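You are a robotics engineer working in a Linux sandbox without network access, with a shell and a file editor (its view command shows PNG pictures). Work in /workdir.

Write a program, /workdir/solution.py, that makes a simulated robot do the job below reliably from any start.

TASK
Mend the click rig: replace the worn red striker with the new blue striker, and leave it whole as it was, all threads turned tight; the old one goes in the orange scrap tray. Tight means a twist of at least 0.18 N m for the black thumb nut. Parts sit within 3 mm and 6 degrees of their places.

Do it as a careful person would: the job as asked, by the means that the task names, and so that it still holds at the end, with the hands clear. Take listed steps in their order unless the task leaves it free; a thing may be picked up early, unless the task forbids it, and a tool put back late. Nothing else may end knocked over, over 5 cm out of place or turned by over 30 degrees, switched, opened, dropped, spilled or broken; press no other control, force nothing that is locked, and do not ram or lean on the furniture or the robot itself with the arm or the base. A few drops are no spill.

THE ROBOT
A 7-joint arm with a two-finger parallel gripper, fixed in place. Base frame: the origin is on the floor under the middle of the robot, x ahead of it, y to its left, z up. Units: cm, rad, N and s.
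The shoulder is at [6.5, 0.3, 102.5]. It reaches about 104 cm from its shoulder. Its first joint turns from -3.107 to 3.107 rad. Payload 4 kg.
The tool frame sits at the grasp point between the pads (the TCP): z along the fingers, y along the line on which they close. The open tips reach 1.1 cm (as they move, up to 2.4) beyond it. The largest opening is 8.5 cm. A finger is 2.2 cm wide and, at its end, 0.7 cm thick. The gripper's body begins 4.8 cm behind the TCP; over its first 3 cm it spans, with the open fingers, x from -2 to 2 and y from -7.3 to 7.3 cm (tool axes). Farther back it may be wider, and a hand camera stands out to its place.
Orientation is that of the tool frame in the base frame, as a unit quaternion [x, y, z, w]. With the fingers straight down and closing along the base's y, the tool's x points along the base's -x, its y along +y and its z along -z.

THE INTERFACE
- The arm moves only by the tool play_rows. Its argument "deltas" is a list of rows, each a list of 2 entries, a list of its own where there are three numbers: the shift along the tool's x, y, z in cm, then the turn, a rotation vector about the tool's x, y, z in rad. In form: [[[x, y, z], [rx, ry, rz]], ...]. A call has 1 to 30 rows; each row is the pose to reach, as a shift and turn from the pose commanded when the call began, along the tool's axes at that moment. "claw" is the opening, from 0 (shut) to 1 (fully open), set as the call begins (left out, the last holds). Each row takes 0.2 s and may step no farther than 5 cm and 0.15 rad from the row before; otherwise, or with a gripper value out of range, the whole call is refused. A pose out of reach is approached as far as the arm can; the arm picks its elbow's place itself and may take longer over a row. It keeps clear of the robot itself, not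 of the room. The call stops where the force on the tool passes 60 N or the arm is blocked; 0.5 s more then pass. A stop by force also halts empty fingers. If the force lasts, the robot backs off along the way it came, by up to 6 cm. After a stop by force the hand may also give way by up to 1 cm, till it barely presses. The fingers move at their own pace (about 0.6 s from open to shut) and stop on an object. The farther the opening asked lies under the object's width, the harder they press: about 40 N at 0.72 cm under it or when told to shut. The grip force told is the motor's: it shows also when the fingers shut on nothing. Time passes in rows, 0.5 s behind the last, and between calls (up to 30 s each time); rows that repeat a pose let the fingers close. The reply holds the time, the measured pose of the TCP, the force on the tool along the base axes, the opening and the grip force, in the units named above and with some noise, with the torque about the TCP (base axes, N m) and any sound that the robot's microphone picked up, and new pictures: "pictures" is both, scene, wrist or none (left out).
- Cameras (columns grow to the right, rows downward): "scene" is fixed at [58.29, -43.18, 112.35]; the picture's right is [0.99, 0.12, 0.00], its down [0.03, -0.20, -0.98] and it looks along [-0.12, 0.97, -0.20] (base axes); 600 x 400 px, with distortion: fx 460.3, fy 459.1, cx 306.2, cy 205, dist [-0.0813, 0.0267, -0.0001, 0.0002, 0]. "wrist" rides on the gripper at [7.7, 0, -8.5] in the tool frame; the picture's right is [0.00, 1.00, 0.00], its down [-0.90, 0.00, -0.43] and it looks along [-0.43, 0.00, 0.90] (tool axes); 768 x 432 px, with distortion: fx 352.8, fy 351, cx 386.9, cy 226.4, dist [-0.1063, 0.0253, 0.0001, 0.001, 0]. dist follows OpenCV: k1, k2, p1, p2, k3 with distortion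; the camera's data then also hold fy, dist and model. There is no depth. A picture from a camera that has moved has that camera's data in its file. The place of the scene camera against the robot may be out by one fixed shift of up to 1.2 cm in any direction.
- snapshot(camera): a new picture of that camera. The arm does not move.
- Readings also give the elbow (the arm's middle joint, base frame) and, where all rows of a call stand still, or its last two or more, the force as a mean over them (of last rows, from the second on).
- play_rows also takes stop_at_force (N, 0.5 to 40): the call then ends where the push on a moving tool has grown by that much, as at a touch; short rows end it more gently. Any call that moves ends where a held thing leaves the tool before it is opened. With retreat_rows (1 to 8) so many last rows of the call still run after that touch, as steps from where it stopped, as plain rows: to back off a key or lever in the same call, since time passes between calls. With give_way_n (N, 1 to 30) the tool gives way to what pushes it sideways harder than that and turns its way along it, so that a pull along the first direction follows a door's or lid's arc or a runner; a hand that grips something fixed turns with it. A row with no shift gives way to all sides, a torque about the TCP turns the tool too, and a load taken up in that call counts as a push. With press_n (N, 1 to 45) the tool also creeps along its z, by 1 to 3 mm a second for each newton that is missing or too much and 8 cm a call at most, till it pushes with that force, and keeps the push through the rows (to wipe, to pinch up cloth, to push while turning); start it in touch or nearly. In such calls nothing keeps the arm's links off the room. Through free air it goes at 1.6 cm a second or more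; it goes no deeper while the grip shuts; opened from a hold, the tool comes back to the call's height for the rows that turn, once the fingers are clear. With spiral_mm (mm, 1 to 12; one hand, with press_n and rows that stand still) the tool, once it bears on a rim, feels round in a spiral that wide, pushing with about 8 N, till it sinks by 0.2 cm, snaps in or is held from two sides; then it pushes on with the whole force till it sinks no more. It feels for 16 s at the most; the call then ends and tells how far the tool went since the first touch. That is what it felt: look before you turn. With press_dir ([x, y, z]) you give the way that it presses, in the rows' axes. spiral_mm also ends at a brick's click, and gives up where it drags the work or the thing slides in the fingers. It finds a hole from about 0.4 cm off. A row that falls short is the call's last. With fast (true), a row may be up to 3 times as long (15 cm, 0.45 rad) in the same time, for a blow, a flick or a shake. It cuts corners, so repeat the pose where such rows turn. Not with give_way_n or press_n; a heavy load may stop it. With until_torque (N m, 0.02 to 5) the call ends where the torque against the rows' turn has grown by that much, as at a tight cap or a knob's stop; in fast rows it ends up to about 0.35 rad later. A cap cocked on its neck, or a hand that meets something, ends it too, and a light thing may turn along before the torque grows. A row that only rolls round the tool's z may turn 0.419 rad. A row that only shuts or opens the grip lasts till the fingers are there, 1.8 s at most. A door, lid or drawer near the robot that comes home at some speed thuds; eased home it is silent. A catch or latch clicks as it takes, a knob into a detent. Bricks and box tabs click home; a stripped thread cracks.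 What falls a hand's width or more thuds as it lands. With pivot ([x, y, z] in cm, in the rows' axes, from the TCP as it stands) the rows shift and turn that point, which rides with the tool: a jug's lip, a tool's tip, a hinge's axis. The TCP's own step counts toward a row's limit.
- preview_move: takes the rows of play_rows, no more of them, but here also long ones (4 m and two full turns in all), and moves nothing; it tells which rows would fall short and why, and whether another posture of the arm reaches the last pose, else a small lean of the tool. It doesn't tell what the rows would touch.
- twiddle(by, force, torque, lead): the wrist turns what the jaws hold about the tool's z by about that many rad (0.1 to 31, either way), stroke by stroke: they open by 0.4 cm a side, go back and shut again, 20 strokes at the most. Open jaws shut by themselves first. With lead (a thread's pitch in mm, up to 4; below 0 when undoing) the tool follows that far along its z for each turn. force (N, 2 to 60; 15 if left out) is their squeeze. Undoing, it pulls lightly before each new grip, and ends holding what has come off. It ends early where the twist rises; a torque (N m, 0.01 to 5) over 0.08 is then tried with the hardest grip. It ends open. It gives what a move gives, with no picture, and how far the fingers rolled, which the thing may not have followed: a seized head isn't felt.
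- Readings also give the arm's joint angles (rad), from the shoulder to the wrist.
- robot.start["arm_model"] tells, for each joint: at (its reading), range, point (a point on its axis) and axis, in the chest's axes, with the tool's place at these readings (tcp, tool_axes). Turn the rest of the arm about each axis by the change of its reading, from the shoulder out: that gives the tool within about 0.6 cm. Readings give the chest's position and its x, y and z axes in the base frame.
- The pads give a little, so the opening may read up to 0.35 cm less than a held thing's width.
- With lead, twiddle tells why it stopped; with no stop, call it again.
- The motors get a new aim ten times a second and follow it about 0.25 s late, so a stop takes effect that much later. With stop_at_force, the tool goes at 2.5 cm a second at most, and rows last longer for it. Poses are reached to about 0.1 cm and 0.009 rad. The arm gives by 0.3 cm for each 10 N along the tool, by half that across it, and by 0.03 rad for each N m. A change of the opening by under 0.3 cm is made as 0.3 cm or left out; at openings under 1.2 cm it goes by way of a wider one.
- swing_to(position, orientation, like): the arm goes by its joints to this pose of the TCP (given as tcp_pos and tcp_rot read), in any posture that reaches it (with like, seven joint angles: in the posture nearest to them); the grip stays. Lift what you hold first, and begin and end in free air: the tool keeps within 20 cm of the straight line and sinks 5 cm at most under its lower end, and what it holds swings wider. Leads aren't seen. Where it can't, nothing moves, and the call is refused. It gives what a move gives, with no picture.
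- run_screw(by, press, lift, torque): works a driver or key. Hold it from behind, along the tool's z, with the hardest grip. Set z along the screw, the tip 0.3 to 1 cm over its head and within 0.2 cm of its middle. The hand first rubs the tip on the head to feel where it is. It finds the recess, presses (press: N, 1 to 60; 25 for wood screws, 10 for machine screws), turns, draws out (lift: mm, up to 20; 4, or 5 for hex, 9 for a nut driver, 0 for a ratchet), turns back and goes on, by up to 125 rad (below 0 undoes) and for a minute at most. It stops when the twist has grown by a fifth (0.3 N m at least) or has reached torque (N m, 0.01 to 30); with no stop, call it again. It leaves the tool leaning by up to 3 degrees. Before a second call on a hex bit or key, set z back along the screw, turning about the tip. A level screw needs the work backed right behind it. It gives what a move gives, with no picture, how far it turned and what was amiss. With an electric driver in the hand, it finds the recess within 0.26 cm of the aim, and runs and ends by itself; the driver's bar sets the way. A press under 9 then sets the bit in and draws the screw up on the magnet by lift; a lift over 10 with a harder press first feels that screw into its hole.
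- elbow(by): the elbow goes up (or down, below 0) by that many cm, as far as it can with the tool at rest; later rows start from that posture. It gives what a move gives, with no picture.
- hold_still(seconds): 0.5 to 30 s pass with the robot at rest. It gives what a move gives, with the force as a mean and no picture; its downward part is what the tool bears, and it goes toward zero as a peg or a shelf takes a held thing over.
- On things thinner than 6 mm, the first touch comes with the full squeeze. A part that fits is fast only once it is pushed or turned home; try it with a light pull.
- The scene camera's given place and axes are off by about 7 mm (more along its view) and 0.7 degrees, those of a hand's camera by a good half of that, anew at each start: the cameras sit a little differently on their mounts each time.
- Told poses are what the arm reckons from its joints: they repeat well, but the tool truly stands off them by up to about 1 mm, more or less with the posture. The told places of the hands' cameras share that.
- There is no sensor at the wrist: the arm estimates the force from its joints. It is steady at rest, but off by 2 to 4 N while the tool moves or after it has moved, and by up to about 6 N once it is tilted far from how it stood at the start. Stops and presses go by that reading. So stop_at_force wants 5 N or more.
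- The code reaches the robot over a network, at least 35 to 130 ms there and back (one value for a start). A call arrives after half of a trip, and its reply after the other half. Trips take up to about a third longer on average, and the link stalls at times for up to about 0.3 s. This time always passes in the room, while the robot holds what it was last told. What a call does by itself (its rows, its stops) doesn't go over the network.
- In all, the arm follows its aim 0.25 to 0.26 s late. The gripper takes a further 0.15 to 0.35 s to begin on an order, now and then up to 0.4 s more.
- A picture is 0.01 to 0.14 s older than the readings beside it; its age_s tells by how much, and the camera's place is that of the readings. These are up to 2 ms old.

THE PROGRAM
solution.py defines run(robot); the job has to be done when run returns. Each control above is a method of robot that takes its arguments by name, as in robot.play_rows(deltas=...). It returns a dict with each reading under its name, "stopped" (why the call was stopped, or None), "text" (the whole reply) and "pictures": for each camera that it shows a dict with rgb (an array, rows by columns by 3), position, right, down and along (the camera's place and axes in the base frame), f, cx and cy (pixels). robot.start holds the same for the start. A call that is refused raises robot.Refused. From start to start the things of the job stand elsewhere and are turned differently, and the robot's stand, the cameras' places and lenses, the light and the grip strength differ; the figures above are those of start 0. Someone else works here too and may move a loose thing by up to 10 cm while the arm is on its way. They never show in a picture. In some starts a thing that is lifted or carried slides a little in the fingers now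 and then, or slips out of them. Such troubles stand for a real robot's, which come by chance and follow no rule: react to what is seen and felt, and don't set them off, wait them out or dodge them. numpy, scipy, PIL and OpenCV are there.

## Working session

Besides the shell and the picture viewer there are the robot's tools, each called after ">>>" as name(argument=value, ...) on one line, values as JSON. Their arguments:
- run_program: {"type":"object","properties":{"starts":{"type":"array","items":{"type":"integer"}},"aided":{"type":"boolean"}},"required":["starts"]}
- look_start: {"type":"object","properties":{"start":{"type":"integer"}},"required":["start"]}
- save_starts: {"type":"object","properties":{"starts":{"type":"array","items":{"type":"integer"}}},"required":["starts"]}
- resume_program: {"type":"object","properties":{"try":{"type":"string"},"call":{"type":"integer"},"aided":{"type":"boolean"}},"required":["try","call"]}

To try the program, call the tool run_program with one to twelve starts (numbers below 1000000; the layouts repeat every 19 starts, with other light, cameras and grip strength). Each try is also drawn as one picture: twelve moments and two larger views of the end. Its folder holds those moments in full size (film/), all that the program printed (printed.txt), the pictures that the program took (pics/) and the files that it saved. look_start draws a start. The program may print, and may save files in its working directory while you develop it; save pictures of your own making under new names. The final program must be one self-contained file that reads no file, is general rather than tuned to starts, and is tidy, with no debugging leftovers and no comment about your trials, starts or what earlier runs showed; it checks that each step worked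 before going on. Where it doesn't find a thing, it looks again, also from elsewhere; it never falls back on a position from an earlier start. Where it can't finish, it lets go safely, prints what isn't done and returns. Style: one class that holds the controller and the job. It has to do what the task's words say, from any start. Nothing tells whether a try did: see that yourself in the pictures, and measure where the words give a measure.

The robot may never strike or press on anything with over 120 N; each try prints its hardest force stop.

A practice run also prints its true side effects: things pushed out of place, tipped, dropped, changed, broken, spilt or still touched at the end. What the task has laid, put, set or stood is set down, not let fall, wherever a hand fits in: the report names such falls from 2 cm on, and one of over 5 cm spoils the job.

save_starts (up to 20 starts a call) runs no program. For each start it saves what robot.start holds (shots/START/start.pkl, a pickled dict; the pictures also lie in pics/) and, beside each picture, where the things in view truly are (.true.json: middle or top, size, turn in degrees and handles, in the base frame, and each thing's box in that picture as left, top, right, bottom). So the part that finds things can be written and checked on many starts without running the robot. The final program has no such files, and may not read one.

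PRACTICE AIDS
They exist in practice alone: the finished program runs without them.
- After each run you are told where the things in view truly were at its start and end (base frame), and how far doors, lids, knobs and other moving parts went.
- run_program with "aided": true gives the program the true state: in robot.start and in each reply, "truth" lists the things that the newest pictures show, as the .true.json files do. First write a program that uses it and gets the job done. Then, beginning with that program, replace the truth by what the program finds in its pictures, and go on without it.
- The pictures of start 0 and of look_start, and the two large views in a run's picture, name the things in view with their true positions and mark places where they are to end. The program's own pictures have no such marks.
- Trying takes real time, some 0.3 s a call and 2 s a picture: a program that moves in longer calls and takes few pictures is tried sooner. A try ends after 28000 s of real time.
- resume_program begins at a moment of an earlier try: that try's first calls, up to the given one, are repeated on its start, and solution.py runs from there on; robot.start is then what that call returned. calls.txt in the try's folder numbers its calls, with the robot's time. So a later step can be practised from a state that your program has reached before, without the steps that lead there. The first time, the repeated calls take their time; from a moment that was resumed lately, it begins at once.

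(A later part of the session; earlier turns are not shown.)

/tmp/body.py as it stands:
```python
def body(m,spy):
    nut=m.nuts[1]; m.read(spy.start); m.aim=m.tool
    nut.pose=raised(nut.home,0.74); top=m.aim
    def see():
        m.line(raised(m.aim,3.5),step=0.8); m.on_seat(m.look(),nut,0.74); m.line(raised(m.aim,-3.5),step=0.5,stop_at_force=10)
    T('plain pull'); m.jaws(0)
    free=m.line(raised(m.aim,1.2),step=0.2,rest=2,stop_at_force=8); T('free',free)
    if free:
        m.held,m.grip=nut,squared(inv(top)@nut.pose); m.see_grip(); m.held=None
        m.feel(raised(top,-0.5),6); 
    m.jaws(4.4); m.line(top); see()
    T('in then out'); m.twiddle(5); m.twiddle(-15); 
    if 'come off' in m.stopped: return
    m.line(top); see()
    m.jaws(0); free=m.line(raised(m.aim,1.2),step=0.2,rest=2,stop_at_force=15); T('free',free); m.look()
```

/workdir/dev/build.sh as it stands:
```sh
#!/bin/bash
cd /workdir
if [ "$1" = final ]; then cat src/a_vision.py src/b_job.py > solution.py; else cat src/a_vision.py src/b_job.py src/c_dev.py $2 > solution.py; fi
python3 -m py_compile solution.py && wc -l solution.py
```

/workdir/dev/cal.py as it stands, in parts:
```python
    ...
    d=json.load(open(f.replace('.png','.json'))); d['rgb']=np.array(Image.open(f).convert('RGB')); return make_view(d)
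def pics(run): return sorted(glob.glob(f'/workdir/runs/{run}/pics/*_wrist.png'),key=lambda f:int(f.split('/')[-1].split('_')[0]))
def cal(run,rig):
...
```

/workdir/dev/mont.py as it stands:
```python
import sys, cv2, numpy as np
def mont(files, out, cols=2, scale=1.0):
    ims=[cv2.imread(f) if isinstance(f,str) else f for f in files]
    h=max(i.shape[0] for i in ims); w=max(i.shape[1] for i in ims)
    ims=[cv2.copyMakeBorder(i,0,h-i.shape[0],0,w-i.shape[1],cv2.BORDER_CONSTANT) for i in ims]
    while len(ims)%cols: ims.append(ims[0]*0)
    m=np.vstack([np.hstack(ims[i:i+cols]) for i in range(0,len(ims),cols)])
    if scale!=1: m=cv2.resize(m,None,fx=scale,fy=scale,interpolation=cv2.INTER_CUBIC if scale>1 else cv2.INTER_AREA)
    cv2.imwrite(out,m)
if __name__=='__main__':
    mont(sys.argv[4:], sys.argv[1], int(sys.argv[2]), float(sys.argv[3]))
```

>>> run_program(starts=[3041,3044,3046,3050,3054,3056,3057,3059], aided=true)

```text
start 3041: the program ran to its end; ended at 839 s after 286 calls; force stops 0; side effects: none; picture: runs/051_start3041/film.png
truly, at the start (base frame, cm): new blue striker middle [58.0, -43.5, 79.0], turned -90.0 degrees; blue striker middle [54.0, -23.1, 82.4], turned -90.0 degrees; orange buffer middle [54.0, -19.9, 85.5], turned -90.0 degrees; orange buffer middle [54.0, -23.1, 85.5], turned -90.0 degrees; white coil block middle [54.0, -21.5, 87.7], turned -90.0 degrees; yellow clamp bar middle [54.0, -21.5, 89.3], turned -90.0 degrees; black thumb nut middle [54.0, -12.7, 90.4], turned -90.0 degrees; black thumb nut middle [54.0, -30.3, 90.4], turned -90.0 degrees; worn red striker middle [54.0, -19.9, 82.4], turned -90.0 degrees; orange scrap tray top [58.0, 4.5, 75.4], turned -90.0 degrees
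truly, at the end (base frame, cm): new blue striker middle [58.0, -43.5, 79.0], turned -90.0 degrees; blue striker middle [54.0, -23.1, 82.4], turned -90.0 degrees; orange buffer middle [55.2, -14.6, 76.9], turned -40.0 degrees; orange buffer middle [54.0, -23.1, 85.5], turned -90.0 degrees; white coil block middle [35.6, -36.6, 76.3], turned -90.0 degrees; yellow clamp bar middle [35.5, -9.5, 75.3], turned -90.0 degrees; black thumb nut middle [42.4, 2.5, 75.8], turned -14.0 degrees; black thumb nut middle [42.5, -39.5, 75.8], turned -49.0 degrees; worn red striker middle [54.0, -19.9, 82.4], turned -90.0 degrees; orange scrap tray top [58.0, 4.5, 75.4], turned -90.0 degrees; scroll wheel middle [54.9, -21.5, 78.6], turned to -0.0 degrees (shut 0.0, open 360.0); right mouse button middle [55.7, -19.7, 78.9], turned to -0.0 degrees (shut 0.0, open 1.0); left mouse button middle [55.7, -23.3, 78.9], turned to -0.0 degrees (shut 0.0, open 1.0); yellow speed button middle [57.4, -21.5, 79.6], slid to -0.0 (shut 0.0, open 0.1); yellow thumb button middle [57.1, -24.6, 78.4], slid to -0.0 (shut 0.0, open 0.1); frosted light guide middle [59.4, -21.5, 79.0], turned -90.0 degrees
truly, parts that move: left mouse button turns from 0 (shut) to 1 (open) degrees: -0 at the start, -0 to -0 on the way, -0 at the end; right mouse button turns from 0 (shut) to 1 (open) degrees: -0 at the start, -0 to -0 on the way, -0 at the end; yellow speed button slides from 0 (shut) to 1 (open) mm: -0 at the start, -0 to -0 on the way, -0 at the end; yellow thumb button slides from 0 (shut) to 1 (open) mm: -0 at the start, -0 to -0 on the way, -0 at the end; scroll wheel turns from 0 (shut) to 360 (open) degrees: -0 at the start, -0 to -0 on the way, -0 at the end
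trying again: the right thumb nut slipped out of the fingers
trying again: the buffer slipped out of the fingers
trying again: there is no room to reach the buffer
trying again: there is no room to reach the buffer
trying again: there is no room to reach the buffer
trying again: there is no room to reach the buffer
trying again: there is no room to reach the buffer
trying again: there is no room to reach the buffer
trying again: there is no room to reach the buffer
trying again: there is no room to reach the buffer
stopped: the same step went wrong again and again. Not done: take off the buffer; lay the worn striker in the tray; put on the new striker; put on the buffer; put on the coil block; put on the clamp bar; tighten the left thumb nut; tighten the right thumb nut

start 3044: the program ran to its end; ended at 1326 s after 493 calls; force stops 0; side effects: rig nut on the floor; picture: runs/051_start3044/film.png
truly, at the start (base frame, cm): new blue striker middle [48.5, 63.0, 79.0], turned 0.0 degrees; blue striker middle [28.1, 59.0, 82.4], turned 0.0 degrees; orange buffer middle [24.9, 59.0, 85.5], turned 0.0 degrees; orange buffer middle [28.1, 59.0, 85.5], turned 0.0 degrees; white coil block middle [26.5, 59.0, 87.7], turned 0.0 degrees; yellow clamp bar middle [26.5, 59.0, 89.3], turned 0.0 degrees; black thumb nut middle [17.7, 59.0, 90.4], turned 0.0 degrees; black thumb nut middle [35.3, 59.0, 90.4], turned 0.0 degrees; worn red striker middle [24.9, 59.0, 82.4], turned 0.0 degrees; orange scrap tray top [0.5, 63.0, 75.4], turned 0.0 degrees
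truly, at the end (base frame, cm): new blue striker middle [24.9, 59.0, 82.4], turned 68.0 degrees; blue striker middle [28.1, 59.0, 82.4], turned 0.0 degrees; orange buffer middle [24.9, 59.0, 85.5], turned -1.0 degrees; orange buffer middle [28.1, 59.0, 85.5], turned 0.0 degrees; white coil block middle [26.6, 59.0, 87.7], turned 0.0 degrees; yellow clamp bar middle [26.4, 59.0, 89.3], turned 0.0 degrees; black thumb nut middle [17.7, 59.0, 90.4], turned 62.0 degrees; worn red striker middle [-0.1, 62.2, 76.2], turned -45.0 degrees; orange scrap tray top [0.5, 63.0, 75.4], turned 0.0 degrees; left mouse button middle [28.3, 60.7, 78.9], turned to -0.0 degrees (shut 0.0, open 1.0); right mouse button middle [24.7, 60.7, 78.9], turned to -0.0 degrees (shut 0.0, open 1.0); finished mouse middle [26.5, 63.3, 78.1], turned 0.0 degrees; white palm cover middle [26.5, 67.2, 78.6], turned 0.0 degrees; orange scrap tray middle [0.5, 63.0, 76.2], turned 0.0 degrees
truly, parts that move: right mouse button turns from 0 (shut) to 1 (open) degrees: -0 at the start, -0 to -0 on the way, -0 at the end; left mouse button turns from 0 (shut) to 1 (open) degrees: -0 at the start, -0 to -0 on the way, -0 at the end; yellow speed button slides from 0 (shut) to 1 (open) mm: -0 at the start, -0 to -0 on the way, -0 at the end; yellow thumb button slides from 0 (shut) to 1 (open) mm: -0 at the start, -0 to -0 on the way, -0 at the end; scroll wheel turns from 0 (shut) to 360 (open) degrees: -0 at the start, -0 to -0 on the way, -0 at the end
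trying again: the buffer slipped out of the fingers
trying again: the new striker slipped out of the fingers
trying again: the right thumb nut slipped out of the fingers
stopped: the right thumb nut is nowhere to be seen. Not done: tighten the right thumb nut

start 3046: the program ran to its end; ended at 758 s after 207 calls; force stops 0; side effects: none; picture: runs/051_start3046/film.png
truly, at the start (base frame, cm): new blue striker middle [71.8, 17.3, 79.0], turned -45.0 degrees; blue striker middle [54.5, 28.9, 82.4], turned -45.0 degrees; orange buffer middle [52.3, 31.2, 85.5], turned -45.0 degrees; orange buffer middle [54.5, 28.9, 85.5], turned -45.0 degrees; white coil block middle [53.4, 30.1, 87.7], turned -45.0 degrees; yellow clamp bar middle [53.4, 30.1, 89.3], turned -45.0 degrees; black thumb nut middle [47.2, 36.3, 90.4], turned -45.0 degrees; black thumb nut middle [59.6, 23.8, 90.4], turned -45.0 degrees; worn red striker middle [52.3, 31.2, 82.4], turned -45.0 degrees; orange scrap tray top [37.8, 51.3, 75.4], turned -45.0 degrees; right mouse button middle [53.3, 32.5, 78.9], turned to -0.0 degrees (shut 0.0, open 1.0); left mouse button middle [55.9, 30.0, 78.9], turned to -0.0 degrees (shut 0.0, open 1.0); finished mouse middle [56.5, 33.1, 78.1], turned -45.0 degrees; white palm cover middle [59.2, 35.9, 78.6], turned -45.0 degrees; orange scrap tray middle [37.8, 51.3, 76.2], turned -45.0 degrees
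truly, at the end (base frame, cm): new blue striker middle [71.8, 17.3, 79.0], turned -45.0 degrees; blue striker middle [54.5, 28.9, 82.4], turned -45.0 degrees; orange buffer middle [52.3, 31.2, 85.5], turned -45.0 degrees; orange buffer middle [54.5, 28.9, 85.5], turned -45.0 degrees; white coil block middle [53.4, 30.1, 87.7], turned -45.0 degrees; yellow clamp bar middle [45.4, 27.4, 75.3], turned -45.0 degrees; black thumb nut middle [28.2, 38.9, 75.8], turned 43.0 degrees; black thumb nut middle [58.1, 9.2, 75.8], turned -2.0 degrees; worn red striker middle [52.3, 31.2, 82.4], turned -45.0 degrees; orange scrap tray top [37.8, 51.3, 75.4], turned -45.0 degrees; left mouse button middle [55.9, 30.0, 78.9], turned to -0.0 degrees (shut 0.0, open 1.0); right mouse button middle [53.3, 32.5, 78.9], turned to -0.0 degrees (shut 0.0, open 1.0); finished mouse middle [56.5, 33.1, 78.1], turned -45.0 degrees; white palm cover middle [59.2, 35.9, 78.6], turned -45.0 degrees; orange scrap tray middle [37.8, 51.3, 76.2], turned -45.0 degrees
truly, parts that move: right mouse button turns from 0 (shut) to 1 (open) degrees: -0 at the start, -0 to -0 on the way, -0 at the end; left mouse button turns from 0 (shut) to 1 (open) degrees: -0 at the start, -0 to -0 on the way, -0 at the end; yellow speed button slides from 0 (shut) to 1 (open) mm: -0 at the start, -0 to -0 on the way, -0 at the end; yellow thumb button slides from 0 (shut) to 1 (open) mm: -0 at the start, -0 to -0 on the way, -0 at the end; scroll wheel turns from 0 (shut) to 360 (open) degrees: -0 at the start, -0 to -0 on the way, -0 at the end
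trying again: the clamp bar slipped out of the fingers
trying again: the jaws had no room around the clamp bar
trying again: the jaws had no room around the clamp bar
trying again: the jaws had no room around the clamp bar
trying again: the jaws had no room around the clamp bar
trying again: the jaws had no room around the clamp bar
trying again: the jaws had no room around the clamp bar
trying again: the jaws had no room around the clamp bar
trying again: the jaws had no room around the clamp bar
stopped: the same step went wrong again and again. Not done: take off the clamp bar; take off the coil block; tell the worn striker from the good one; take off the buffer; lay the worn striker in the tray; put on the new striker; put on the buffer; put on the coil block; put on the clamp bar; tighten the left thumb nut; tighten the right thumb nut

start 3050: the program ran to its end; ended at 810 s after 236 calls; force stops 0; side effects: none; picture: runs/051_start3050/film.png
truly, at the start (base frame, cm): new blue striker middle [64.7, 31.5, 79.0], turned -45.0 degrees; blue striker middle [47.4, 43.1, 82.4], turned -45.0 degrees; orange buffer middle [45.2, 45.3, 85.5], turned -45.0 degrees; orange buffer middle [47.4, 43.1, 85.5], turned -45.0 degrees; white coil block middle [46.3, 44.2, 87.7], turned -45.0 degrees; yellow clamp bar middle [46.3, 44.2, 89.3], turned -45.0 degrees; black thumb nut middle [40.1, 50.4, 90.4], turned -45.0 degrees; black thumb nut middle [52.5, 38.0, 90.4], turned -45.0 degrees; worn red striker middle [45.2, 45.3, 82.4], turned -45.0 degrees; orange scrap tray top [34.6, 58.5, 75.4], turned -125.0 degrees; right mouse button middle [46.2, 46.7, 78.9], turned to -0.0 degrees (shut 0.0, open 1.0); scroll wheel middle [47.0,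 44.8, 78.6], turned to -0.0 degrees (shut 0.0, open 360.0); left mouse button middle [48.8, 44.1, 78.9], turned to -0.0 degrees (shut 0.0, open 1.0)
truly, at the end (base frame, cm): new blue striker middle [64.7, 31.5, 79.0], turned -45.0 degrees; blue striker middle [47.4, 43.1, 82.4], turned -36.0 degrees; orange buffer middle [45.2, 45.3, 85.5], turned -45.0 degrees; orange buffer middle [47.5, 43.2, 85.5], turned -27.0 degrees; white coil block middle [45.6, 38.1, 77.5], turned -25.0 degrees; yellow clamp bar middle [24.8, 39.6, 75.3], turned -45.0 degrees; black thumb nut middle [21.2, 53.0, 75.8], turned 59.0 degrees; black thumb nut middle [51.0, 23.3, 75.8], turned 14.0 degrees; worn red striker middle [45.2, 45.3, 82.4], turned -45.0 degrees; orange scrap tray top [34.6, 58.5, 75.4], turned -125.0 degrees; scroll wheel middle [47.0, 44.8, 78.6], turned to -0.0 degrees (shut 0.0, open 360.0); right mouse button middle [46.2, 46.7, 78.9], turned to -0.0 degrees (shut 0.0, open 1.0); left mouse button middle [48.8, 44.1, 78.9], turned to -0.0 degrees (shut 0.0, open 1.0); yellow speed button middle [48.7, 46.6, 79.6], slid to -0.0 (shut 0.0, open 0.1); yellow thumb button middle [50.7, 44.2, 78.4], slid to -0.0 (shut 0.0, open 0.1); frosted light guide middle [50.1, 48.0, 79.0], turned -45.0 degrees
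truly, parts that move: right mouse button turns from 0 (shut) to 1 (open) degrees: -0 at the start, -0 to -0 on the way, -0 at the end; scroll wheel turns from 0 (shut) to 360 (open) degrees: -0 at the start, -0 to -0 on the way, -0 at the end; left mouse button turns from 0 (shut) to 1 (open) degrees: -0 at the start, -0 to -0 on the way, -0 at the end; yellow speed button slides from 0 (shut) to 1 (open) mm: -0 at the start, -0 to -0 on the way, -0 at the end; yellow thumb button slides from 0 (shut) to 1 (open) mm: -0 at the start, -0 to -0 on the way, -0 at the end
trying again: the coil block slipped out of the fingers
trying again: the jaws had no room around the coil block
trying again: the jaws had no room around the coil block
trying again: the jaws had no room around the coil block
trying again: the jaws had no room around the coil block
trying again: the jaws had no room around the coil block
trying again: the jaws had no room around the coil block
trying again: the jaws had no room around the coil block
trying again: the jaws had no room around the coil block
stopped: the same step went wrong again and again. Not done: take off the coil block; tell the worn striker from the good one; take off the buffer; lay the worn striker in the tray; put on the new striker; put on the buffer; put on the coil block; put on the clamp bar; tighten the left thumb nut; tighten the right thumb nut

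start 3054: the program ran to its end; ended at 1471 s after 418 calls; force stops 0; side effects: none; picture: runs/051_start3054/film.png
truly, at the start (base frame, cm): new blue striker middle [58.0, -33.5, 79.0], turned -90.0 degrees; blue striker middle [54.0, -13.1, 82.4], turned -90.0 degrees; orange buffer middle [54.0, -9.9, 85.5], turned -90.0 degrees; orange buffer middle [54.0, -13.1, 85.5], turned -90.0 degrees; white coil block middle [54.0, -11.5, 87.7], turned -90.0 degrees; yellow clamp bar middle [54.0, -11.5, 89.3], turned -90.0 degrees; black thumb nut middle [54.0, -2.7, 90.4], turned -90.0 degrees; black thumb nut middle [54.0, -20.3, 90.4], turned -90.0 degrees; worn red striker middle [54.0, -9.9, 82.4], turned -90.0 degrees; orange scrap tray top [53.4, 6.3, 75.4], turned -17.0 degrees; orange scrap tray middle [53.4, 6.3, 76.2], turned -17.0 degrees; right mouse button middle [55.7, -9.7, 78.9], turned to -0.0 degrees (shut 0.0, open 1.0); left mouse button middle [55.7, -13.3, 78.9], turned to -0.0 degrees (shut 0.0, open 1.0); finished mouse middle [58.3, -11.5, 78.1], turned -90.0 degrees; white palm cover middle [62.2, -11.5, 78.6], turned -90.0 degrees
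truly, at the end (base frame, cm): new blue striker middle [54.0, -9.9, 82.4], turned -90.0 degrees; blue striker middle [54.0, -13.1, 82.4], turned -90.0 degrees; orange buffer middle [54.0, -9.8, 85.5], turned -90.0 degrees; orange buffer middle [54.0, -13.1, 85.5], turned -90.0 degrees; white coil block middle [54.0, -11.5, 87.7], turned -90.0 degrees; yellow clamp bar middle [54.0, -11.5, 89.3], turned -90.0 degrees; black thumb nut middle [54.0, -2.7, 90.4], turned -25.0 degrees; black thumb nut middle [54.0, -20.3, 90.4], turned -103.0 degrees; worn red striker middle [52.9, 7.4, 76.2], turned -151.0 degrees; orange scrap tray top [53.4, 6.3, 75.4], turned -16.0 degrees; right mouse button middle [55.7, -9.7, 78.9], turned to -0.0 degrees (shut 0.0, open 1.0); left mouse button middle [55.7, -13.3, 78.9], turned to -0.0 degrees (shut 0.0, open 1.0); finished mouse middle [58.3, -11.5, 78.1], turned -90.0 degrees; white palm cover middle [62.2, -11.5, 78.6], turned -90.0 degrees; orange scrap tray middle [53.4, 6.3, 76.2], turned -16.0 degrees
truly, parts that move: right mouse button turns from 0 (shut) to 1 (open) degrees: -0 at the start, -0 to -0 on the way, -0 at the end; left mouse button turns from 0 (shut) to 1 (open) degrees: -0 at the start, -0 to -0 on the way, -0 at the end; yellow speed button slides from 0 (shut) to 1 (open) mm: -0 at the start, -0 to -0 on the way, -0 at the end; yellow thumb button slides from 0 (shut) to 1 (open) mm: -0 at the start, -0 to -0 on the way, -0 at the end; scroll wheel turns from 0 (shut) to 360 (open) degrees: -0 at the start, -0 to -0 on the way, -0 at the end
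trying again: the right thumb nut slipped out of the fingers
trying again: the coil block slipped out of the fingers
trying again: the right thumb nut slipped out of the fingers
the rig is mended and the worn striker lies in the tray

start 3056: the program ran to its end; ended at 1431 s after 411 calls; force stops 0; side effects: none; picture: runs/051_start3056/film.png
truly, at the start (base frame, cm): new blue striker middle [20.8, -75.3, 79.0], turned -135.0 degrees; blue striker middle [32.4, -58.1, 82.4], turned -135.0 degrees; orange buffer middle [34.7, -55.8, 85.5], turned -135.0 degrees; orange buffer middle [32.4, -58.1, 85.5], turned -135.0 degrees; white coil block middle [33.6, -56.9, 87.7], turned -135.0 degrees; yellow clamp bar middle [33.6, -56.9, 89.3], turned -135.0 degrees; black thumb nut middle [39.8, -50.7, 90.4], turned -135.0 degrees; black thumb nut middle [27.4, -63.2, 90.4], turned -135.0 degrees; worn red striker middle [34.7, -55.8, 82.4], turned -135.0 degrees; orange scrap tray top [54.8, -41.4, 75.4], turned -135.0 degrees
truly, at the end (base frame, cm): new blue striker middle [34.7, -55.8, 82.4], turned -110.0 degrees; blue striker middle [32.4, -58.1, 82.4], turned -135.0 degrees; orange buffer middle [34.7, -55.8, 85.5], turned -135.0 degrees; orange buffer middle [32.4, -58.1, 85.5], turned -135.0 degrees; white coil block middle [33.6, -57.0, 87.7], turned -135.0 degrees; yellow clamp bar middle [33.6, -57.0, 89.3], turned -135.0 degrees; black thumb nut middle [39.8, -50.7, 90.4], turned -76.0 degrees; black thumb nut middle [27.4, -63.2, 90.4], turned -117.0 degrees; worn red striker middle [55.2, -41.2, 76.2], turned 164.0 degrees; orange scrap tray top [54.8, -41.4, 75.4], turned -135.0 degrees; scroll wheel middle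 [34.2, -57.6, 78.6], turned to -0.0 degrees (shut 0.0, open 360.0); left mouse button middle [33.5, -59.4, 78.9], turned to -0.0 degrees (shut 0.0, open 1.0); right mouse button middle [36.1, -56.8, 78.9], turned to -0.0 degrees (shut 0.0, open 1.0); finished mouse middle [36.7, -60.0, 78.1], turned -135.0 degrees; white palm cover middle [39.4, -62.7, 78.6], turned -135.0 degrees; orange scrap tray middle [54.8, -41.4, 76.2], turned -135.0 degrees
truly, parts that move: left mouse button turns from 0 (shut) to 1 (open) degrees: -0 at the start, -0 to -0 on the way, -0 at the end; scroll wheel turns from 0 (shut) to 360 (open) degrees: -0 at the start, -0 to -0 on the way, -0 at the end; right mouse button turns from 0 (shut) to 1 (open) degrees: -0 at the start, -0 to -0 on the way, -0 at the end; yellow speed button slides from 0 (shut) to 1 (open) mm: -0 at the start, -0 to -0 on the way, -0 at the end; yellow thumb button slides from 0 (shut) to 1 (open) mm: -0 at the start, -0 to -0 on the way, -0 at the end
trying again: the left thumb nut slipped out of the fingers
trying again: the worn striker slipped out of the fingers
trying again: the new striker slipped out of the fingers
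the rig is mended and the worn striker lies in the tray

start 3057: the program ran to its end; ended at 860 s after 254 calls; force stops 0; side effects: none; picture: runs/051_start3057/film.png
truly, at the start (base frame, cm): new blue striker middle [82.4, 13.8, 79.0], turned -45.0 degrees; blue striker middle [65.1, 25.4, 82.4], turned -45.0 degrees; orange buffer middle [62.9, 27.6, 85.5], turned -45.0 degrees; orange buffer middle [65.1, 25.4, 85.5], turned -45.0 degrees; white coil block middle [64.0, 26.5, 87.7], turned -45.0 degrees; yellow clamp bar middle [64.0, 26.5, 89.3], turned -45.0 degrees; black thumb nut middle [57.8, 32.7, 90.4], turned -45.0 degrees; black thumb nut middle [70.2, 20.3, 90.4], turned -45.0 degrees; worn red striker middle [62.9, 27.6, 82.4], turned -45.0 degrees; orange scrap tray top [48.4, 47.7, 75.4], turned -45.0 degrees
truly, at the end (base frame, cm): new blue striker middle [82.4, 13.8, 79.0], turned -45.0 degrees; blue striker middle [65.1, 25.4, 82.4], turned -45.0 degrees; orange buffer middle [59.0, 25.9, 76.9], turned -59.0 degrees; orange buffer middle [65.1, 25.4, 85.5], turned -45.0 degrees; white coil block middle [61.6, 2.8, 76.3], turned -45.0 degrees; yellow clamp bar middle [42.4, 21.9, 75.3], turned -45.0 degrees; black thumb nut middle [38.8, 35.8, 76.3], turned 180.0 degrees; black thumb nut middle [68.7, 5.6, 75.8], turned -16.0 degrees; worn red striker middle [62.8, 27.6, 82.4], turned -45.0 degrees; orange scrap tray top [48.5, 47.9, 75.4], turned -44.0 degrees; right mouse button middle [63.9, 29.0, 78.9], turned to -0.0 degrees (shut 0.0, open 1.0); left mouse button middle [66.5, 26.4, 78.9], turned to -0.0 degrees (shut 0.0, open 1.0); yellow speed button middle [66.4, 28.9, 79.6], slid to -0.0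 (shut 0.0, open 0.1); yellow thumb button middle [68.4, 26.5, 78.4], slid to -0.0 (shut 0.0, open 0.1); frosted light guide middle [67.8, 30.3, 79.0], turned -45.0 degrees; finished mouse middle [67.1, 29.6, 78.1], turned -45.0 degrees
truly, parts that move: right mouse button turns from 0 (shut) to 1 (open) degrees: -0 at the start, -0 to -0 on the way, -0 at the end; left mouse button turns from 0 (shut) to 1 (open) degrees: -0 at the start, -0 to -0 on the way, -0 at the end; yellow speed button slides from 0 (shut) to 1 (open) mm: -0 at the start, -0 to -0 on the way, -0 at the end; yellow thumb button slides from 0 (shut) to 1 (open) mm: -0 at the start, -0 to -0 on the way, -0 at the end; scroll wheel turns from 0 (shut) to 360 (open) degrees: -0 at the start, -0 to -0 on the way, -0 at the end
trying again: the left thumb nut slipped out of the fingers
trying again: the buffer slipped out of the fingers
trying again: the buffer is no longer where it was seen
trying again: the buffer is no longer where it was seen
trying again: the buffer is no longer where it was seen
trying again: the buffer is no longer where it was seen
trying again: the buffer is no longer where it was seen
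trying again: the buffer is no longer where it was seen
trying again: the buffer is no longer where it was seen
trying again: the buffer is no longer where it was seen
stopped: the same step went wrong again and again. Not done: take off the buffer; lay the worn striker in the tray; put on the new striker; put on the buffer; put on the coil block; put on the clamp bar; tighten the left thumb nut; tighten the right thumb nut

start 3059: the program ran to its end; ended at 1518 s after 446 calls; force stops 0; side effects: none; picture: runs/051_start3059/film.png
truly, at the start (base frame, cm): new blue striker middle [71.8, 17.3, 79.0], turned -45.0 degrees; blue striker middle [54.5, 28.9, 82.4], turned -45.0 degrees; orange buffer middle [52.3, 31.2, 85.5], turned -45.0 degrees; orange buffer middle [54.5, 28.9, 85.5], turned -45.0 degrees; white coil block middle [53.4, 30.1, 87.7], turned -45.0 degrees; yellow clamp bar middle [53.4, 30.1, 89.3], turned -45.0 degrees; black thumb nut middle [47.2, 36.3, 90.4], turned -45.0 degrees; black thumb nut middle [59.6, 23.8, 90.4], turned -45.0 degrees; worn red striker middle [52.3, 31.2, 82.4], turned -45.0 degrees; orange scrap tray top [37.8, 51.3, 75.4], turned -45.0 degrees
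truly, at the end (base frame, cm): new blue striker middle [52.2, 31.2, 82.4], turned -145.0 degrees; blue striker middle [54.5, 28.9, 82.4], turned -45.0 degrees; orange buffer middle [52.2, 31.2, 85.5], turned -45.0 degrees; orange buffer middle [54.5, 28.9, 85.5], turned -45.0 degrees; white coil block middle [53.4, 30.1, 87.7], turned -45.0 degrees; yellow clamp bar middle [53.4, 30.1, 89.3], turned -45.0 degrees; black thumb nut middle [47.2, 36.3, 90.4], turned 27.0 degrees; black thumb nut middle [59.6, 23.8, 90.4], turned -22.0 degrees; worn red striker middle [36.6, 51.4, 76.2], turned -91.0 degrees; orange scrap tray top [37.8, 51.3, 75.4], turned -45.0 degrees; scroll wheel middle [54.0, 30.7, 78.6], turned to -0.0 degrees (shut 0.0, open 360.0); right mouse button middle [53.3, 32.5, 78.9], turned to -0.0 degrees (shut 0.0, open 1.0); left mouse button middle [55.9, 30.0, 78.9], turned to -0.0 degrees (shut 0.0, open 1.0); finished mouse middle [56.5, 33.1, 78.1], turned -45.0 degrees; white palm cover middle [59.2, 35.9, 78.6], turned -45.0 degrees; orange scrap tray middle [37.8, 51.3, 76.2], turned -45.0 degrees
truly, parts that move: left mouse button turns from 0 (shut) to 1 (open) degrees: -0 at the start, -0 to -0 on the way, -0 at the end; scroll wheel turns from 0 (shut) to 360 (open) degrees: -0 at the start, -0 to -0 on the way, -0 at the end; right mouse button turns from 0 (shut) to 1 (open) degrees: -0 at the start, -0 to -0 on the way, -0 at the end; yellow speed button slides from 0 (shut) to 1 (open) mm: -0 at the start, -0 to -0 on the way, -0 at the end; yellow thumb button slides from 0 (shut) to 1 (open) mm: -0 at the start, -0 to -0 on the way, -0 at the end
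trying again: the clamp bar slipped out of the fingers
trying again: the new striker slipped out of the fingers
trying again: the coil block slipped out of the fingers
the rig is mended and the worn striker lies in the tray
```

```bash
cd /workdir; dev/build.sh final; cmp solution.py dev/final_049.py && echo same; grep -h "DROP\|^!!! \|Traceback" /dev/null; for d in runs/051_*; do echo "== $d"; grep ">>> DROP" $d/trace.txt; done
```

```text
1556 solution.py
same
== runs/051_start3041
>>> DROP right thumb nut [15.25 -7.97  5.38]
>>> DROP buffer [-3.61 -5.13  8.24]
== runs/051_start3044
>>> DROP buffer [-12.05  -9.     3.6 ]
>>> DROP new striker [ 3.19 -5.83  5.6 ]
>>> DROP right thumb nut [10.18 -2.41 16.81]
== runs/051_start3046
>>> DROP clamp bar [-3.74 -7.55  9.14]
== runs/051_start3050
>>> DROP coil block [ 4.21 -5.15 12.79]
== runs/051_start3054
>>> DROP right thumb nut [11.07 -7.44  8.64]
>>> DROP coil block [ 9.81 -8.72  4.21]
== runs/051_start3056
>>> DROP left thumb nut [-16.84  -5.99   4.56]
>>> DROP worn striker [-6.13 -5.94  5.21]
>>> DROP new striker [ 7.3  -7.32  3.92]
== runs/051_start3057
>>> DROP left thumb nut [-15.09  -4.76   9.83]
>>> DROP buffer [-3.61 -5.18  8.22]
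== runs/051_start3059
>>> DROP clamp bar [-10.93 -16.82   3.54]
>>> DROP new striker [ 2.95 -5.72  5.41]
>>> DROP coil block [  8.84 -10.76   3.52]
```

```bash
cd /workdir; for s in 3046 3050 3057 3041; do echo "=========== $s"; awk '/>>> DROP/{n++} n>=N' N=$(grep -c ">>> DROP" runs/051_start$s/trace.txt) runs/051_start$s/trace.txt | grep -v "fit m" | head -42 | cut -c1-190; done
```

```text
=========== 3046
>>> DROP clamp bar [-3.74 -7.55  9.14]
[98] play_ t=567.1 [-3.99 -9.11  7.28] y-0.0 w=3.0 Fz=0.0 claw=0.35 heard: thud
[99] play_ t=568.4 [-3.96 -9.14  7.3 ] y-0.0 w=1.72 Fz=-0.7 claw=0.20 
!!! park: the clamp bar slipped out of the fingers
--- regroup 
[100] play_ t=569.6 [-3.96 -9.14  7.3 ] y-0.0 w=3.4 Fz=-0.8 claw=0.40 
[101] play_ t=571.1 [-3.89 -9.15  9.3 ] y-0.0 w=3.4 Fz=1.1 stop_at_force=20.00 
--- find clamp bar
[102] play_ t=572.9 [-3.92 -9.19 22.74] y-0.0 w=3.4 Fz=0.1  
[103] swing t=573.8 [-3.99 -9.15 23.99] y-0.0 w=3.4 Fz=0.4  
[104] hold_ t=574.9 [-3.99 -9.15 23.99] y-0.0 w=3.4 Fz=0.3 seconds=0.50 
[105] snap wrist
    sight clamp bar standing [-3.77 -7.56 -0.  ] y0.0 up1.000 err [ 0.08 -0.07 -0.02] tilt 0
--- pick clamp bar
[106] play_ t=577.3 [-3.99 -9.15 23.99] y-0.0 w=0.0 Fz=0.4 claw=0.00 
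[107] swing t=579.6 [-3.75 -6.79 22.69] y-29.9 w=0.0 Fz=1.5  
[108] play_ t=582.2 [-3.68 -6.8   7.51] y-30.3 w=0.0 Fz=27.7  
[109] play_ t=583.3 [-3.71 -6.71  7.51] y-30.2 w=0.0 Fz=6.0 stop_at_force=6.00 stopped in row 2 TOUCH
[110] play_ t=584.3 [-3.68 -6.73  7.43] y-30.2 w=0.0 Fz=4.9  
[111] play_ t=587.3 [-3.65 -9.65  7.22] y-30.2 w=0.0 Fz=-0.4 stop_at_force=25.00 
[112] play_ t=589.7 [-3.69 -9.7  10.21] y-30.2 w=0.0 Fz=0.0  
!!! pick: the jaws had no room around the clamp bar
--- regroup 
[113] play_ t=591.1 [-3.7  -9.71 10.21] y-30.2 w=3.4 Fz=-0.1 claw=0.40 
[114] play_ t=592.9 [-3.72 -9.71 12.27] y-30.2 w=3.4 Fz=0.8 stop_at_force=20.00 
--- find clamp bar
[115] play_ t=594.3 [-3.68 -9.73 22.61] y-30.2 w=3.4 Fz=0.1  
[116] swing t=596.7 [ -1.76 -10.59  23.95] y-0.2 w=3.4 Fz=-0.2  
[117] hold_ t=597.8 [ -1.78 -10.59  23.93] y-0.2 w=3.4 Fz=-0.4 seconds=0.50 
[118] snap wrist
    sight clamp bar standing [-3.73 -7.56 -0.  ] y0.0 up1.000 err [ 0.12 -0.07 -0.02] tilt 0
--- pick clamp bar
[119] play_ t=599.9 [ -1.78 -10.59  23.93] y-0.2 w=0.0 Fz=-0.3 claw=0.00 
[120] swing t=602.4 [-3.76 -6.82 22.69] y-30.2 w=0.0 Fz=-0.3  
[121] play_ t=605.0 [-3.69 -6.76  7.55] y-30.5 w=0.0 Fz=28.3  
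[122] play_ t=606.1 [-3.69 -6.75  7.42] y-30.6 w=0.0 Fz=0.2 stop_at_force=6.00 stopped in row 2 TOUCH
[123] play_ t=607.1 [-3.67 -6.8   7.25] y-30.6 w=0.0 Fz=-0.1  
[124] play_ t=609.9 [-3.67 -9.73  7.19] y-30.4 w=0.0 Fz=-0.8 stop_at_force=25.00 
[125] play_ t=612.3 [-3.7  -9.73 10.19] y-30.5 w=0.0 Fz=-0.2  
!!! pick: the jaws had no room around the clamp bar
--- regroup 
[126] play_ t=613.5 [-3.7  -9.73 10.18] y-30.5 w=3.4 Fz=-0.1 claw=0.40 
=========== 3050
>>> DROP coil block [ 4.21 -5.15 12.79]
[127] play_ t=608.8 [ 8.17 -7.63 11.61] y0.2 w=3.83 Fz=1.3 claw=0.45 heard: thud
[128] play_ t=610.0 [ 8.16 -7.62 11.61] y0.2 w=2.56 Fz=1.5 claw=0.29 
!!! park: the coil block slipped out of the fingers
--- regroup 
[129] play_ t=611.1 [ 8.16 -7.62 11.61] y0.2 w=3.44 Fz=1.4 claw=0.40 
[130] play_ t=612.9 [ 8.2  -7.66 13.7 ] y0.2 w=3.44 Fz=-0.4 stop_at_force=20.00 
--- find coil block
[131] play_ t=614.3 [ 8.21 -7.66 22.76] y0.2 w=3.44 Fz=0.2  
[132] swing t=615.3 [ 8.11 -7.58 23.99] y0.2 w=3.44 Fz=0.4  
[133] hold_ t=616.4 [ 8.12 -7.58 24.03] y0.2 w=3.44 Fz=0.4 seconds=0.50 
[134] snap wrist
    sight coil block standing [ 3.72 -4.85  1.  ] y20.2 up1.000 err [-0.1  -0.06 -0.27] tilt 0
--- pick coil block
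[135] play_ t=618.2 [ 8.12 -7.58 24.03] y0.2 w=0.0 Fz=0.5 claw=0.00 
[136] swing t=619.6 [ 3.68 -4.13 22.63] y14.6 w=0.0 Fz=1.2  
[137] play_ t=621.8 [ 3.69 -4.1   8.94] y15.1 w=0.0 Fz=1.0  
[138] play_ t=624.8 [ 3.76 -4.12  7.28] y15.1 w=0.0 Fz=2.8 stop_at_force=6.00 stopped in row 12 TOUCH
[139] play_ t=625.8 [ 3.76 -4.09  7.26] y15.1 w=0.0 Fz=3.7  
[140] play_ t=628.9 [ 3.72 -7.09  7.07] y15.1 w=0.0 Fz=1.1 stop_at_force=25.00 
[141] play_ t=631.3 [ 3.7  -7.1  10.06] y15.1 w=0.0 Fz=-0.2  
!!! pick: the jaws had no room around the coil block
--- regroup 
[142] play_ t=632.7 [ 3.7  -7.09 10.05] y15.1 w=3.4 Fz=0.5 claw=0.40 
[143] play_ t=634.3 [ 3.7  -7.12 12.06] y15.1 w=3.4 Fz=-1.1 stop_at_force=20.00 
--- find coil block
[144] play_ t=635.8 [ 3.73 -7.17 22.64] y15.1 w=3.4 Fz=0.5  
[145] swing t=637.2 [ 5.73 -7.89 23.95] y0.1 w=3.4 Fz=-0.1  
[146] hold_ t=638.4 [ 5.72 -7.86 23.96] y0.2 w=3.4 Fz=-0.4 seconds=0.50 
[147] snap wrist
    sight coil block standing [ 3.72 -4.84  1.  ] y20.2 up1.000 err [-0.1  -0.04 -0.27] tilt 0
--- pick coil block
[148] play_ t=642.9 [ 5.72 -7.86 23.97] y0.2 w=0.0 Fz=-0.3 claw=0.00 
[149] swing t=644.4 [ 3.72 -4.06 22.66] y15.1 w=0.0 Fz=0.4  
[150] play_ t=646.6 [ 3.72 -4.11  8.96] y15.0 w=0.0 Fz=1.0  
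[151] play_ t=649.5 [ 3.74 -4.04  7.31] y15.0 w=0.0 Fz=0.7 stop_at_force=6.00 stopped in row 11 TOUCH
[152] play_ t=650.5 [ 3.73 -4.07  7.26] y15.1 w=0.0 Fz=3.5  
[153] play_ t=653.5 [ 3.73 -7.1   7.11] y15.0 w=0.0 Fz=0.3 stop_at_force=25.00 
[154] play_ t=656.0 [ 3.74 -7.08 10.12] y15.0 w=0.0 Fz=-1.2  
!!! pick: the jaws had no room around the coil block
--- regroup 
[155] play_ t=657.2 [ 3.73 -7.08 10.11] y15.0 w=3.4 Fz=-1.1 claw=0.40 
=========== 3057
>>> DROP buffer [-3.61 -5.18  8.22]
[169] play_ t=692.4 [-5.03 -7.49  6.23] y0.0 w=2.2 Fz=1.6 claw=0.26 
[170] play_ t=693.6 [-5.07 -7.52  6.22] y0.0 w=0.0 Fz=0.8 claw=0.00 
!!! park: the buffer slipped out of the fingers
--- regroup 
[171] play_ t=695.1 [-5.07 -7.52  6.21] y0.0 w=3.4 Fz=0.7 claw=0.40 
[172] play_ t=696.7 [-5.01 -7.46  8.24] y0.0 w=3.4 Fz=0.6 stop_at_force=20.00 
--- find buffer
[173] play_ t=698.3 [-4.99 -7.51 22.69] y0.0 w=3.4 Fz=0.0  
[174] swing t=699.2 [-3.12 -7.57 23.94] y0.0 w=3.4 Fz=0.3  
[175] hold_ t=700.4 [-3.13 -7.56 23.95] y0.0 w=3.4 Fz=0.3 seconds=0.50 
[176] snap wrist
    sight buffer lying [-3.17 -4.15  1.  ] y-103.8 up0.000 err [-0.04 -0.04 -0.09] tilt 90
--- pick buffer
[177] play_ t=702.8 [-3.13 -7.56 23.95] y0.0 w=3.4 Fz=0.3 claw=0.40 
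[178] swing t=707.4 [-3.28 -4.72 22.69] y76.1 w=3.4 Fz=0.3  
[179] play_ t=709.8 [-3.28 -4.72  7.06] y76.1 w=3.4 Fz=0.9  
[180] snap wrist
    sight buffer None
!!! pick: the buffer is no longer where it was seen
--- regroup 
[181] play_ t=710.9 [-3.28 -4.72  7.1 ] y76.1 w=3.4 Fz=1.0 claw=0.40 
[182] play_ t=712.5 [-3.28 -4.73  9.1 ] y76.1 w=3.4 Fz=0.8 stop_at_force=20.00 
--- find buffer
[183] play_ t=714.1 [-3.32 -4.76 22.78] y76.1 w=3.4 Fz=0.3  
[184] swing t=718.7 [-0.94 -3.27 24.04] y0.0 w=3.4 Fz=0.4  
[185] hold_ t=719.8 [-0.94 -3.26 24.04] y0.0 w=3.4 Fz=0.5 seconds=0.50 
[186] snap wrist
    sight buffer lying [-3.21 -4.22  1.  ] y-101.2 up0.000 err [-0.09 -0.11 -0.09] tilt 90
--- pick buffer
[187] play_ t=721.1 [-0.94 -3.26 24.05] y0.0 w=3.4 Fz=0.3 claw=0.40 
[188] swing t=725.8 [-3.34 -4.81 22.74] y78.6 w=3.4 Fz=1.6  
[189] play_ t=728.2 [-3.36 -4.82  7.09] y78.5 w=3.4 Fz=1.1  
[190] snap wrist
    sight buffer None
!!! pick: the buffer is no longer where it was seen
--- regroup 
[191] play_ t=731.5 [-3.35 -4.81  7.1 ] y78.5 w=3.4 Fz=1.2 claw=0.40 
[192] play_ t=733.1 [-3.35 -4.81  9.08] y78.5 w=3.4 Fz=-0.2 stop_at_force=20.00 
--- find buffer
[193] play_ t=734.8 [-3.3  -4.82 22.71] y78.5 w=3.4 Fz=-0.3  
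[194] swing t=739.5 [-1.06 -3.35 23.98] y0.3 w=3.4 Fz=2.4  
=========== 3041
>>> DROP buffer [-3.61 -5.13  8.24]
[165] play_ t=680.7 [-5.1  -7.51  6.16] y0.2 w=2.21 Fz=1.9 claw=0.26 
[166] play_ t=681.9 [-5.1  -7.51  6.17] y0.2 w=0.0 Fz=1.8 claw=0.00 
!!! park: the buffer slipped out of the fingers
--- regroup 
[167] play_ t=683.3 [-5.1  -7.51  6.17] y0.2 w=3.4 Fz=1.8 claw=0.40 
[168] play_ t=684.9 [-5.07 -7.49  8.16] y0.2 w=3.4 Fz=-0.5 stop_at_force=20.00 
--- find buffer
[169] play_ t=686.6 [-5.1  -7.47 22.76] y0.2 w=3.4 Fz=0.0  
[170] swing t=687.6 [-3.04 -7.51 24.01] y0.2 w=3.4 Fz=1.1  
[171] hold_ t=688.8 [-3.08 -7.52 24.  ] y0.2 w=3.4 Fz=1.1 seconds=0.50 
[172] snap wrist
    sight buffer None
[173] swing t=690.6 [  3.94 -12.62  29.06] y0.1 w=3.4 Fz=0.0  
[174] play_ t=692.2 [  3.95 -12.52  29.01] y0.2 w=8.53 Fz=0.1 claw=1.00 
[175] hold_ t=693.3 [  3.95 -12.52  29.  ] y0.2 w=8.53 Fz=0.1 seconds=0.50 
[176] snap wrist
    sight buffer None
[177] swing t=695.6 [-8.04 -5.95 28.97] y0.2 w=8.53 Fz=1.2  
[178] play_ t=696.4 [-8.01 -5.97 28.98] y0.2 w=8.53 Fz=1.3 claw=1.00 
[179] hold_ t=697.5 [-8.01 -5.97 28.98] y0.2 w=8.53 Fz=1.1 seconds=0.50 
[180] snap wrist
    sight buffer None
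[181] swing t=699.5 [ -8.   -16.98  29.04] y0.2 w=8.53 Fz=1.3  
[182] play_ t=700.3 [ -7.98 -16.97  28.98] y0.2 w=8.53 Fz=1.3 claw=1.00 
[183] hold_ t=701.4 [ -7.98 -16.97  28.98] y0.2 w=8.53 Fz=1.2 seconds=0.50 
[184] snap wrist
    sight buffer None
[185] swing t=704.1 [ 8.06 -6.01 28.99] y0.2 w=8.53 Fz=1.4  
[186] play_ t=704.9 [ 7.99 -5.96 28.99] y0.2 w=8.53 Fz=0.8 claw=1.00 
[187] hold_ t=706.0 [ 8.   -5.96 29.  ] y0.2 w=8.53 Fz=1.0 seconds=0.50 
[188] snap wrist
    sight buffer None
[189] swing t=708.8 [-8.01  6.04 28.92] y0.2 w=8.53 Fz=1.3  
[190] play_ t=709.6 [-8.    6.03 28.93] y0.2 w=8.53 Fz=1.1 claw=1.00 
[191] hold_ t=710.7 [-7.99  6.03 28.93] y0.2 w=8.53 Fz=1.1 seconds=0.50 
[192] snap wrist
    sight buffer standing [-7.11  1.1  -0.  ] y0.2 up1.000 err [-0.2  -0.04 -1.21] tilt 180
--- pick buffer
!!! pick: there is no room to reach the buffer
--- regroup 
[193] play_ t=713.6 [-7.99  6.03 28.93] y0.2 w=8.53 Fz=1.2 claw=1.00 
```

```bash
cd /workdir; cat dev/res.py; echo ------; cat dev/pv.py; echo -----; cat dev/mc.py; for s in 3046 3050 3057 3041; do ls runs/051_start$s/pics/*_wrist.png | tail -20 | xargs -n1 basename | sed 's/_wrist.png//' | tr '\n' ' '; echo; done
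```

```text
"""usage: res.py RUN STEP body.py -> builds solution.py that runs body(m, spy) from RUN's state at STEP"""
import sys,pickle,numpy as np
run,step=sys.argv[1],int(sys.argv[2])
call,blob=pickle.load(open(f'/workdir/runs/{run}/states.pkl','rb'))[step]
v=pickle.loads(blob); ls=lambda a: None if a is None else np.array(a).tolist()
arm={k:ls(x) for k,x in v['arm'].items() if not isinstance(x,str)}
parts={p.name:dict(pose='home' if p.pose is not None and p.pose is p.home else ls(p.pose),home=ls(p.home),socket=ls(p.socket),spot=p.spot,foot=p.foot) for p in v['parts']}
src=''.join(open(f'/workdir/src/{f}').read() for f in ('a_vision.py','b_job.py','c_dev.py'))
src+=f'''
ARM={arm!r}; STATE={dict(rig=ls(v['rig']),mount=ls(v['mount']),aim=ls(v['aim']),tool=ls(v['tool']))!r}; PARTS={parts!r}; WIDTH={v['width']}
{open(sys.argv[3]).read()}
def run(robot):
    robot.start['arm_model']=ARM
    if 'tcp_pos' not in robot.start or 'chest axes' not in robot.start: robot.start.update(robot.hold_still(seconds=0.5))
    spy=Spy(robot); m=spy.m=_Mender(spy); instrument(spy,m)
    for k,x in STATE.items(): setattr(m,k,np.array(x))
    for p in m.parts:
        d=PARTS[p.name]; arr=lambda a: None if a is None else np.array(a)
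        p.home,p.socket,p.foot=arr(d['home']),arr(d['socket']),d['foot']; p.spot=d['spot'] or p.spot
        p.pose=p.home if d['pose']=='home' else arr(d['pose'])
    try: body(m,spy)
    except Exception: T(traceback.format_exc())
    pickle.dump((spy.log,(m.rig,m.mount)),open('log.pkl','wb')); pickle.dump(spy.states, open('states.pkl', 'wb'))
'''
open('/workdir/solution.py','w').write(src); print('resume at call',call)
------
from off import *
from PIL import Image
def pic(run,n):
    p=f'/workdir/runs/{run}/pics/{n:03d}_wrist'; d=json.load(open(p+'.json')); d['rgb']=np.array(Image.open(p+'.png').convert('RGB')); return d
CAM=np.eye(4); CAM[:3,:3]=Rotation.from_matrix(np.array([[0,1,0],[-0.9,0,-0.43],[-0.43,0,0.9]]).T).as_matrix(); CAM[:3,3]=(7.7,0,-8.5)
def view_of(run,n,width):
    v=make_view(pic(run,n)); tool=v.told@inv(CAM); v.hand=[carry(tool,s) for s in finger_solids(width)]; return v
def draw(v,pose,shape,half=60,zoom=5,reach=2.5):
    c=project(v,carry(pose,np.concatenate([s for s,_ in shape])).mean(0)[None])[0].round().astype(int)
    im=cv2.resize(cv2.getRectSubPix(np.clip(v.rgb,0,255).astype(np.uint8),(2*half+1,)*2,tuple(map(float,c))),None,fx=zoom,fy=zoom,interpolation=cv2.INTER_CUBIC)
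    for pts,nor,col in outlines(v,pose,shape):
        px=project(v,carry(pose,pts)); off,w=find_edges(v,px,nor,col,reach)
        for p,o,ww in zip(px,off,w): cv2.circle(im,tuple(((p-c+half+0.5)*zoom).astype(int).tolist()),3,(0,255,0) if ww>0.2 and abs(o)<1.2 else (255,255,0) if ww>0.2 else (255,0,0),-1)
    return im
-----
from off import *
import S
def scene(kind,front):
    m=mender(0); m.posture=lambda goal: np.zeros(7) if np.linalg.norm(m.wrist_from_shoulder(goal))<ARM_SPAN+0.9 else None
    if front: m.bar.pose=m.rig@frame((-12,-18.5,0)); m.block.pose=m.rig@frame((15,-18.5,0))
    if kind=='nut':
        m.bar.pose,m.block.pose=m.bar.home,m.block.home; return m,m.nuts[1]
    if kind=='buffer': return m,m.buffer
    m.buffer.pose=m.rig@frame((-15,-11.5,0)); return m,m.spare
def solid(m,part):
    b=[(m.rig,B) for B in FIXTURES[3:5]+FIXTURES[6:]]+[(p.pose,p.bounds) for p in m.known(part)]+[(m.spare.socket,STAND)]
    return b
def landing(m,part,rest,rng,x,y):
    for lvl in (0,1):
        st=m.rig@frame((x,y,lvl),(0,0,rng.uniform(0,6.28))); pose=st@rest.at
        pts=carry(pose,np.concatenate([s for s,c in part.shape if c!='hole']))
        loc=carry(inv(m.rig),pts)
        if lvl==1 and not (abs(x)<11.7 and -5.2<y<13.2): continue
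        if all(gap(pts,*b).min()>-0.06 for b in solid(m,part)): return pose
if __name__=='__main__':
  for kind,front in (("buffer",1),("striker",1),("nut",1)):
    m,part=scene(kind,front); rng=np.random.default_rng(0)
    for rest in part.rests[(kind=='striker'):]:
        res=[]
        while len(res)<150:
            x,y=rng.normal(8 if kind=='nut' else -3,7),rng.normal(-6,6)
            if y<-21 or y>13: continue
            pose=landing(m,part,rest,rng,x,y)
            if pose is None: continue
            res.append((x,y,m.plan_grip(part,pose) is not None))
        r=np.array(res); onp=(abs(r[:,0])<12)&(r[:,1]>-5.5)
        print(kind,'front' if front else 'now',rest.kind,f'up{rest.at[2,2]:.1f} ok {r[:,2].mean():.2f} | on plate {onp.mean():.2f} ok {r[onp,2].mean():.2f} | off plate ok {r[~onp,2].mean():.2f}',flush=True)
039 043 047 051 066 067 076 080 095 096 105 109 125 139 153 166 180 194 207 221 
061 075 076 085 090 104 105 114 118 127 136 140 156 170 184 197 211 225 238 252 
167 175 178 183 200 204 211 215 221 225 232 236 242 246 253 257 263 267 273 278 
225 229 234 239 243 248 252 256 261 265 269 275 279 283 288 292 296 301 306 310 
```

```bash
cd /workdir; A=runs/051_start3046/pics; B=runs/051_start3050/pics; C=runs/051_start3057/pics; D=runs/051_start3041/pics; ls $D | grep wrist.png | tr '\n' ' ' | sed 's/_wrist.png//g' | cut -c100-260; python3 dev/mont.py v/m1.png 2 0.9 $A/125_wrist.png $B/156_wrist.png $C/200_wrist.png $C/204_wrist.png $D/225_wrist.png $D/229_wrist.png; cat dev/off.py
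```

```text
 162 170 173 178 195 199 203 207 212 216 221 225 229 234 239 243 248 252 256 261 265 269 275 279 283 288 292 296 301 306 310 
import sys, pickle, json, glob, time; sys.path[:0]=['/tmp','/workdir/dev']
from S import *
np.set_printoptions(precision=2,suppress=True,linewidth=200)
def rig_of(n):
    t=json.load(open(glob.glob(f'/workdir/shots/{n}/pics/*scene.true.json')[0])); t=t if isinstance(t,list) else t['things']
    bar=next(x for x in t if 'clamp bar' in x['name']); return frame((*bar['centre'][:2],75),(0,0,np.radians(bar['yaw'])))
def mender(n,rig=None):
    s=pickle.load(open(f'/workdir/shots/{n}/start.pkl','rb'))
    m=RigMender(SimpleNamespace(start=s,preview_move=lambda deltas:{})); m.rig=rig_of(n) if rig is None else rig
    for part, place, spot in ((m.nuts[0], (-STUD_X, 0, NUT_Z), (-24, -11.5)),(m.nuts[1], (STUD_X, 0, NUT_Z), (18, -11.5)),(m.bar, (0, 0, BAR_Z), (-12, -18.5)), (m.block, (0, 0, BLOCK_Z), (15, -18.5))):
        part.home=m.rig@frame(place); part.spot=spot; part.pose=m.rig@frame((*spot,0))
    for part, x, z in ((m.spare,-1.6,STRIKER_Z),(m.buffer,-1.6,BUFFER_Z),(m.good,1.6,STRIKER_Z),(m.good_buffer,1.6,BUFFER_Z)):
        part.pose=part.home=m.rig@frame((x,0,z))
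    m.buffer.spot=m.worn.spot=m.spare.spot=(-15,-11.5); m.spare.foot=SPARE_Z
    m.tray.pose=m.rig@frame((-26,4,0)); m.spare.socket=m.rig@frame((22,4,SPARE_Z)); m.worn.socket=m.worn.home=m.spare.home
    return m
```

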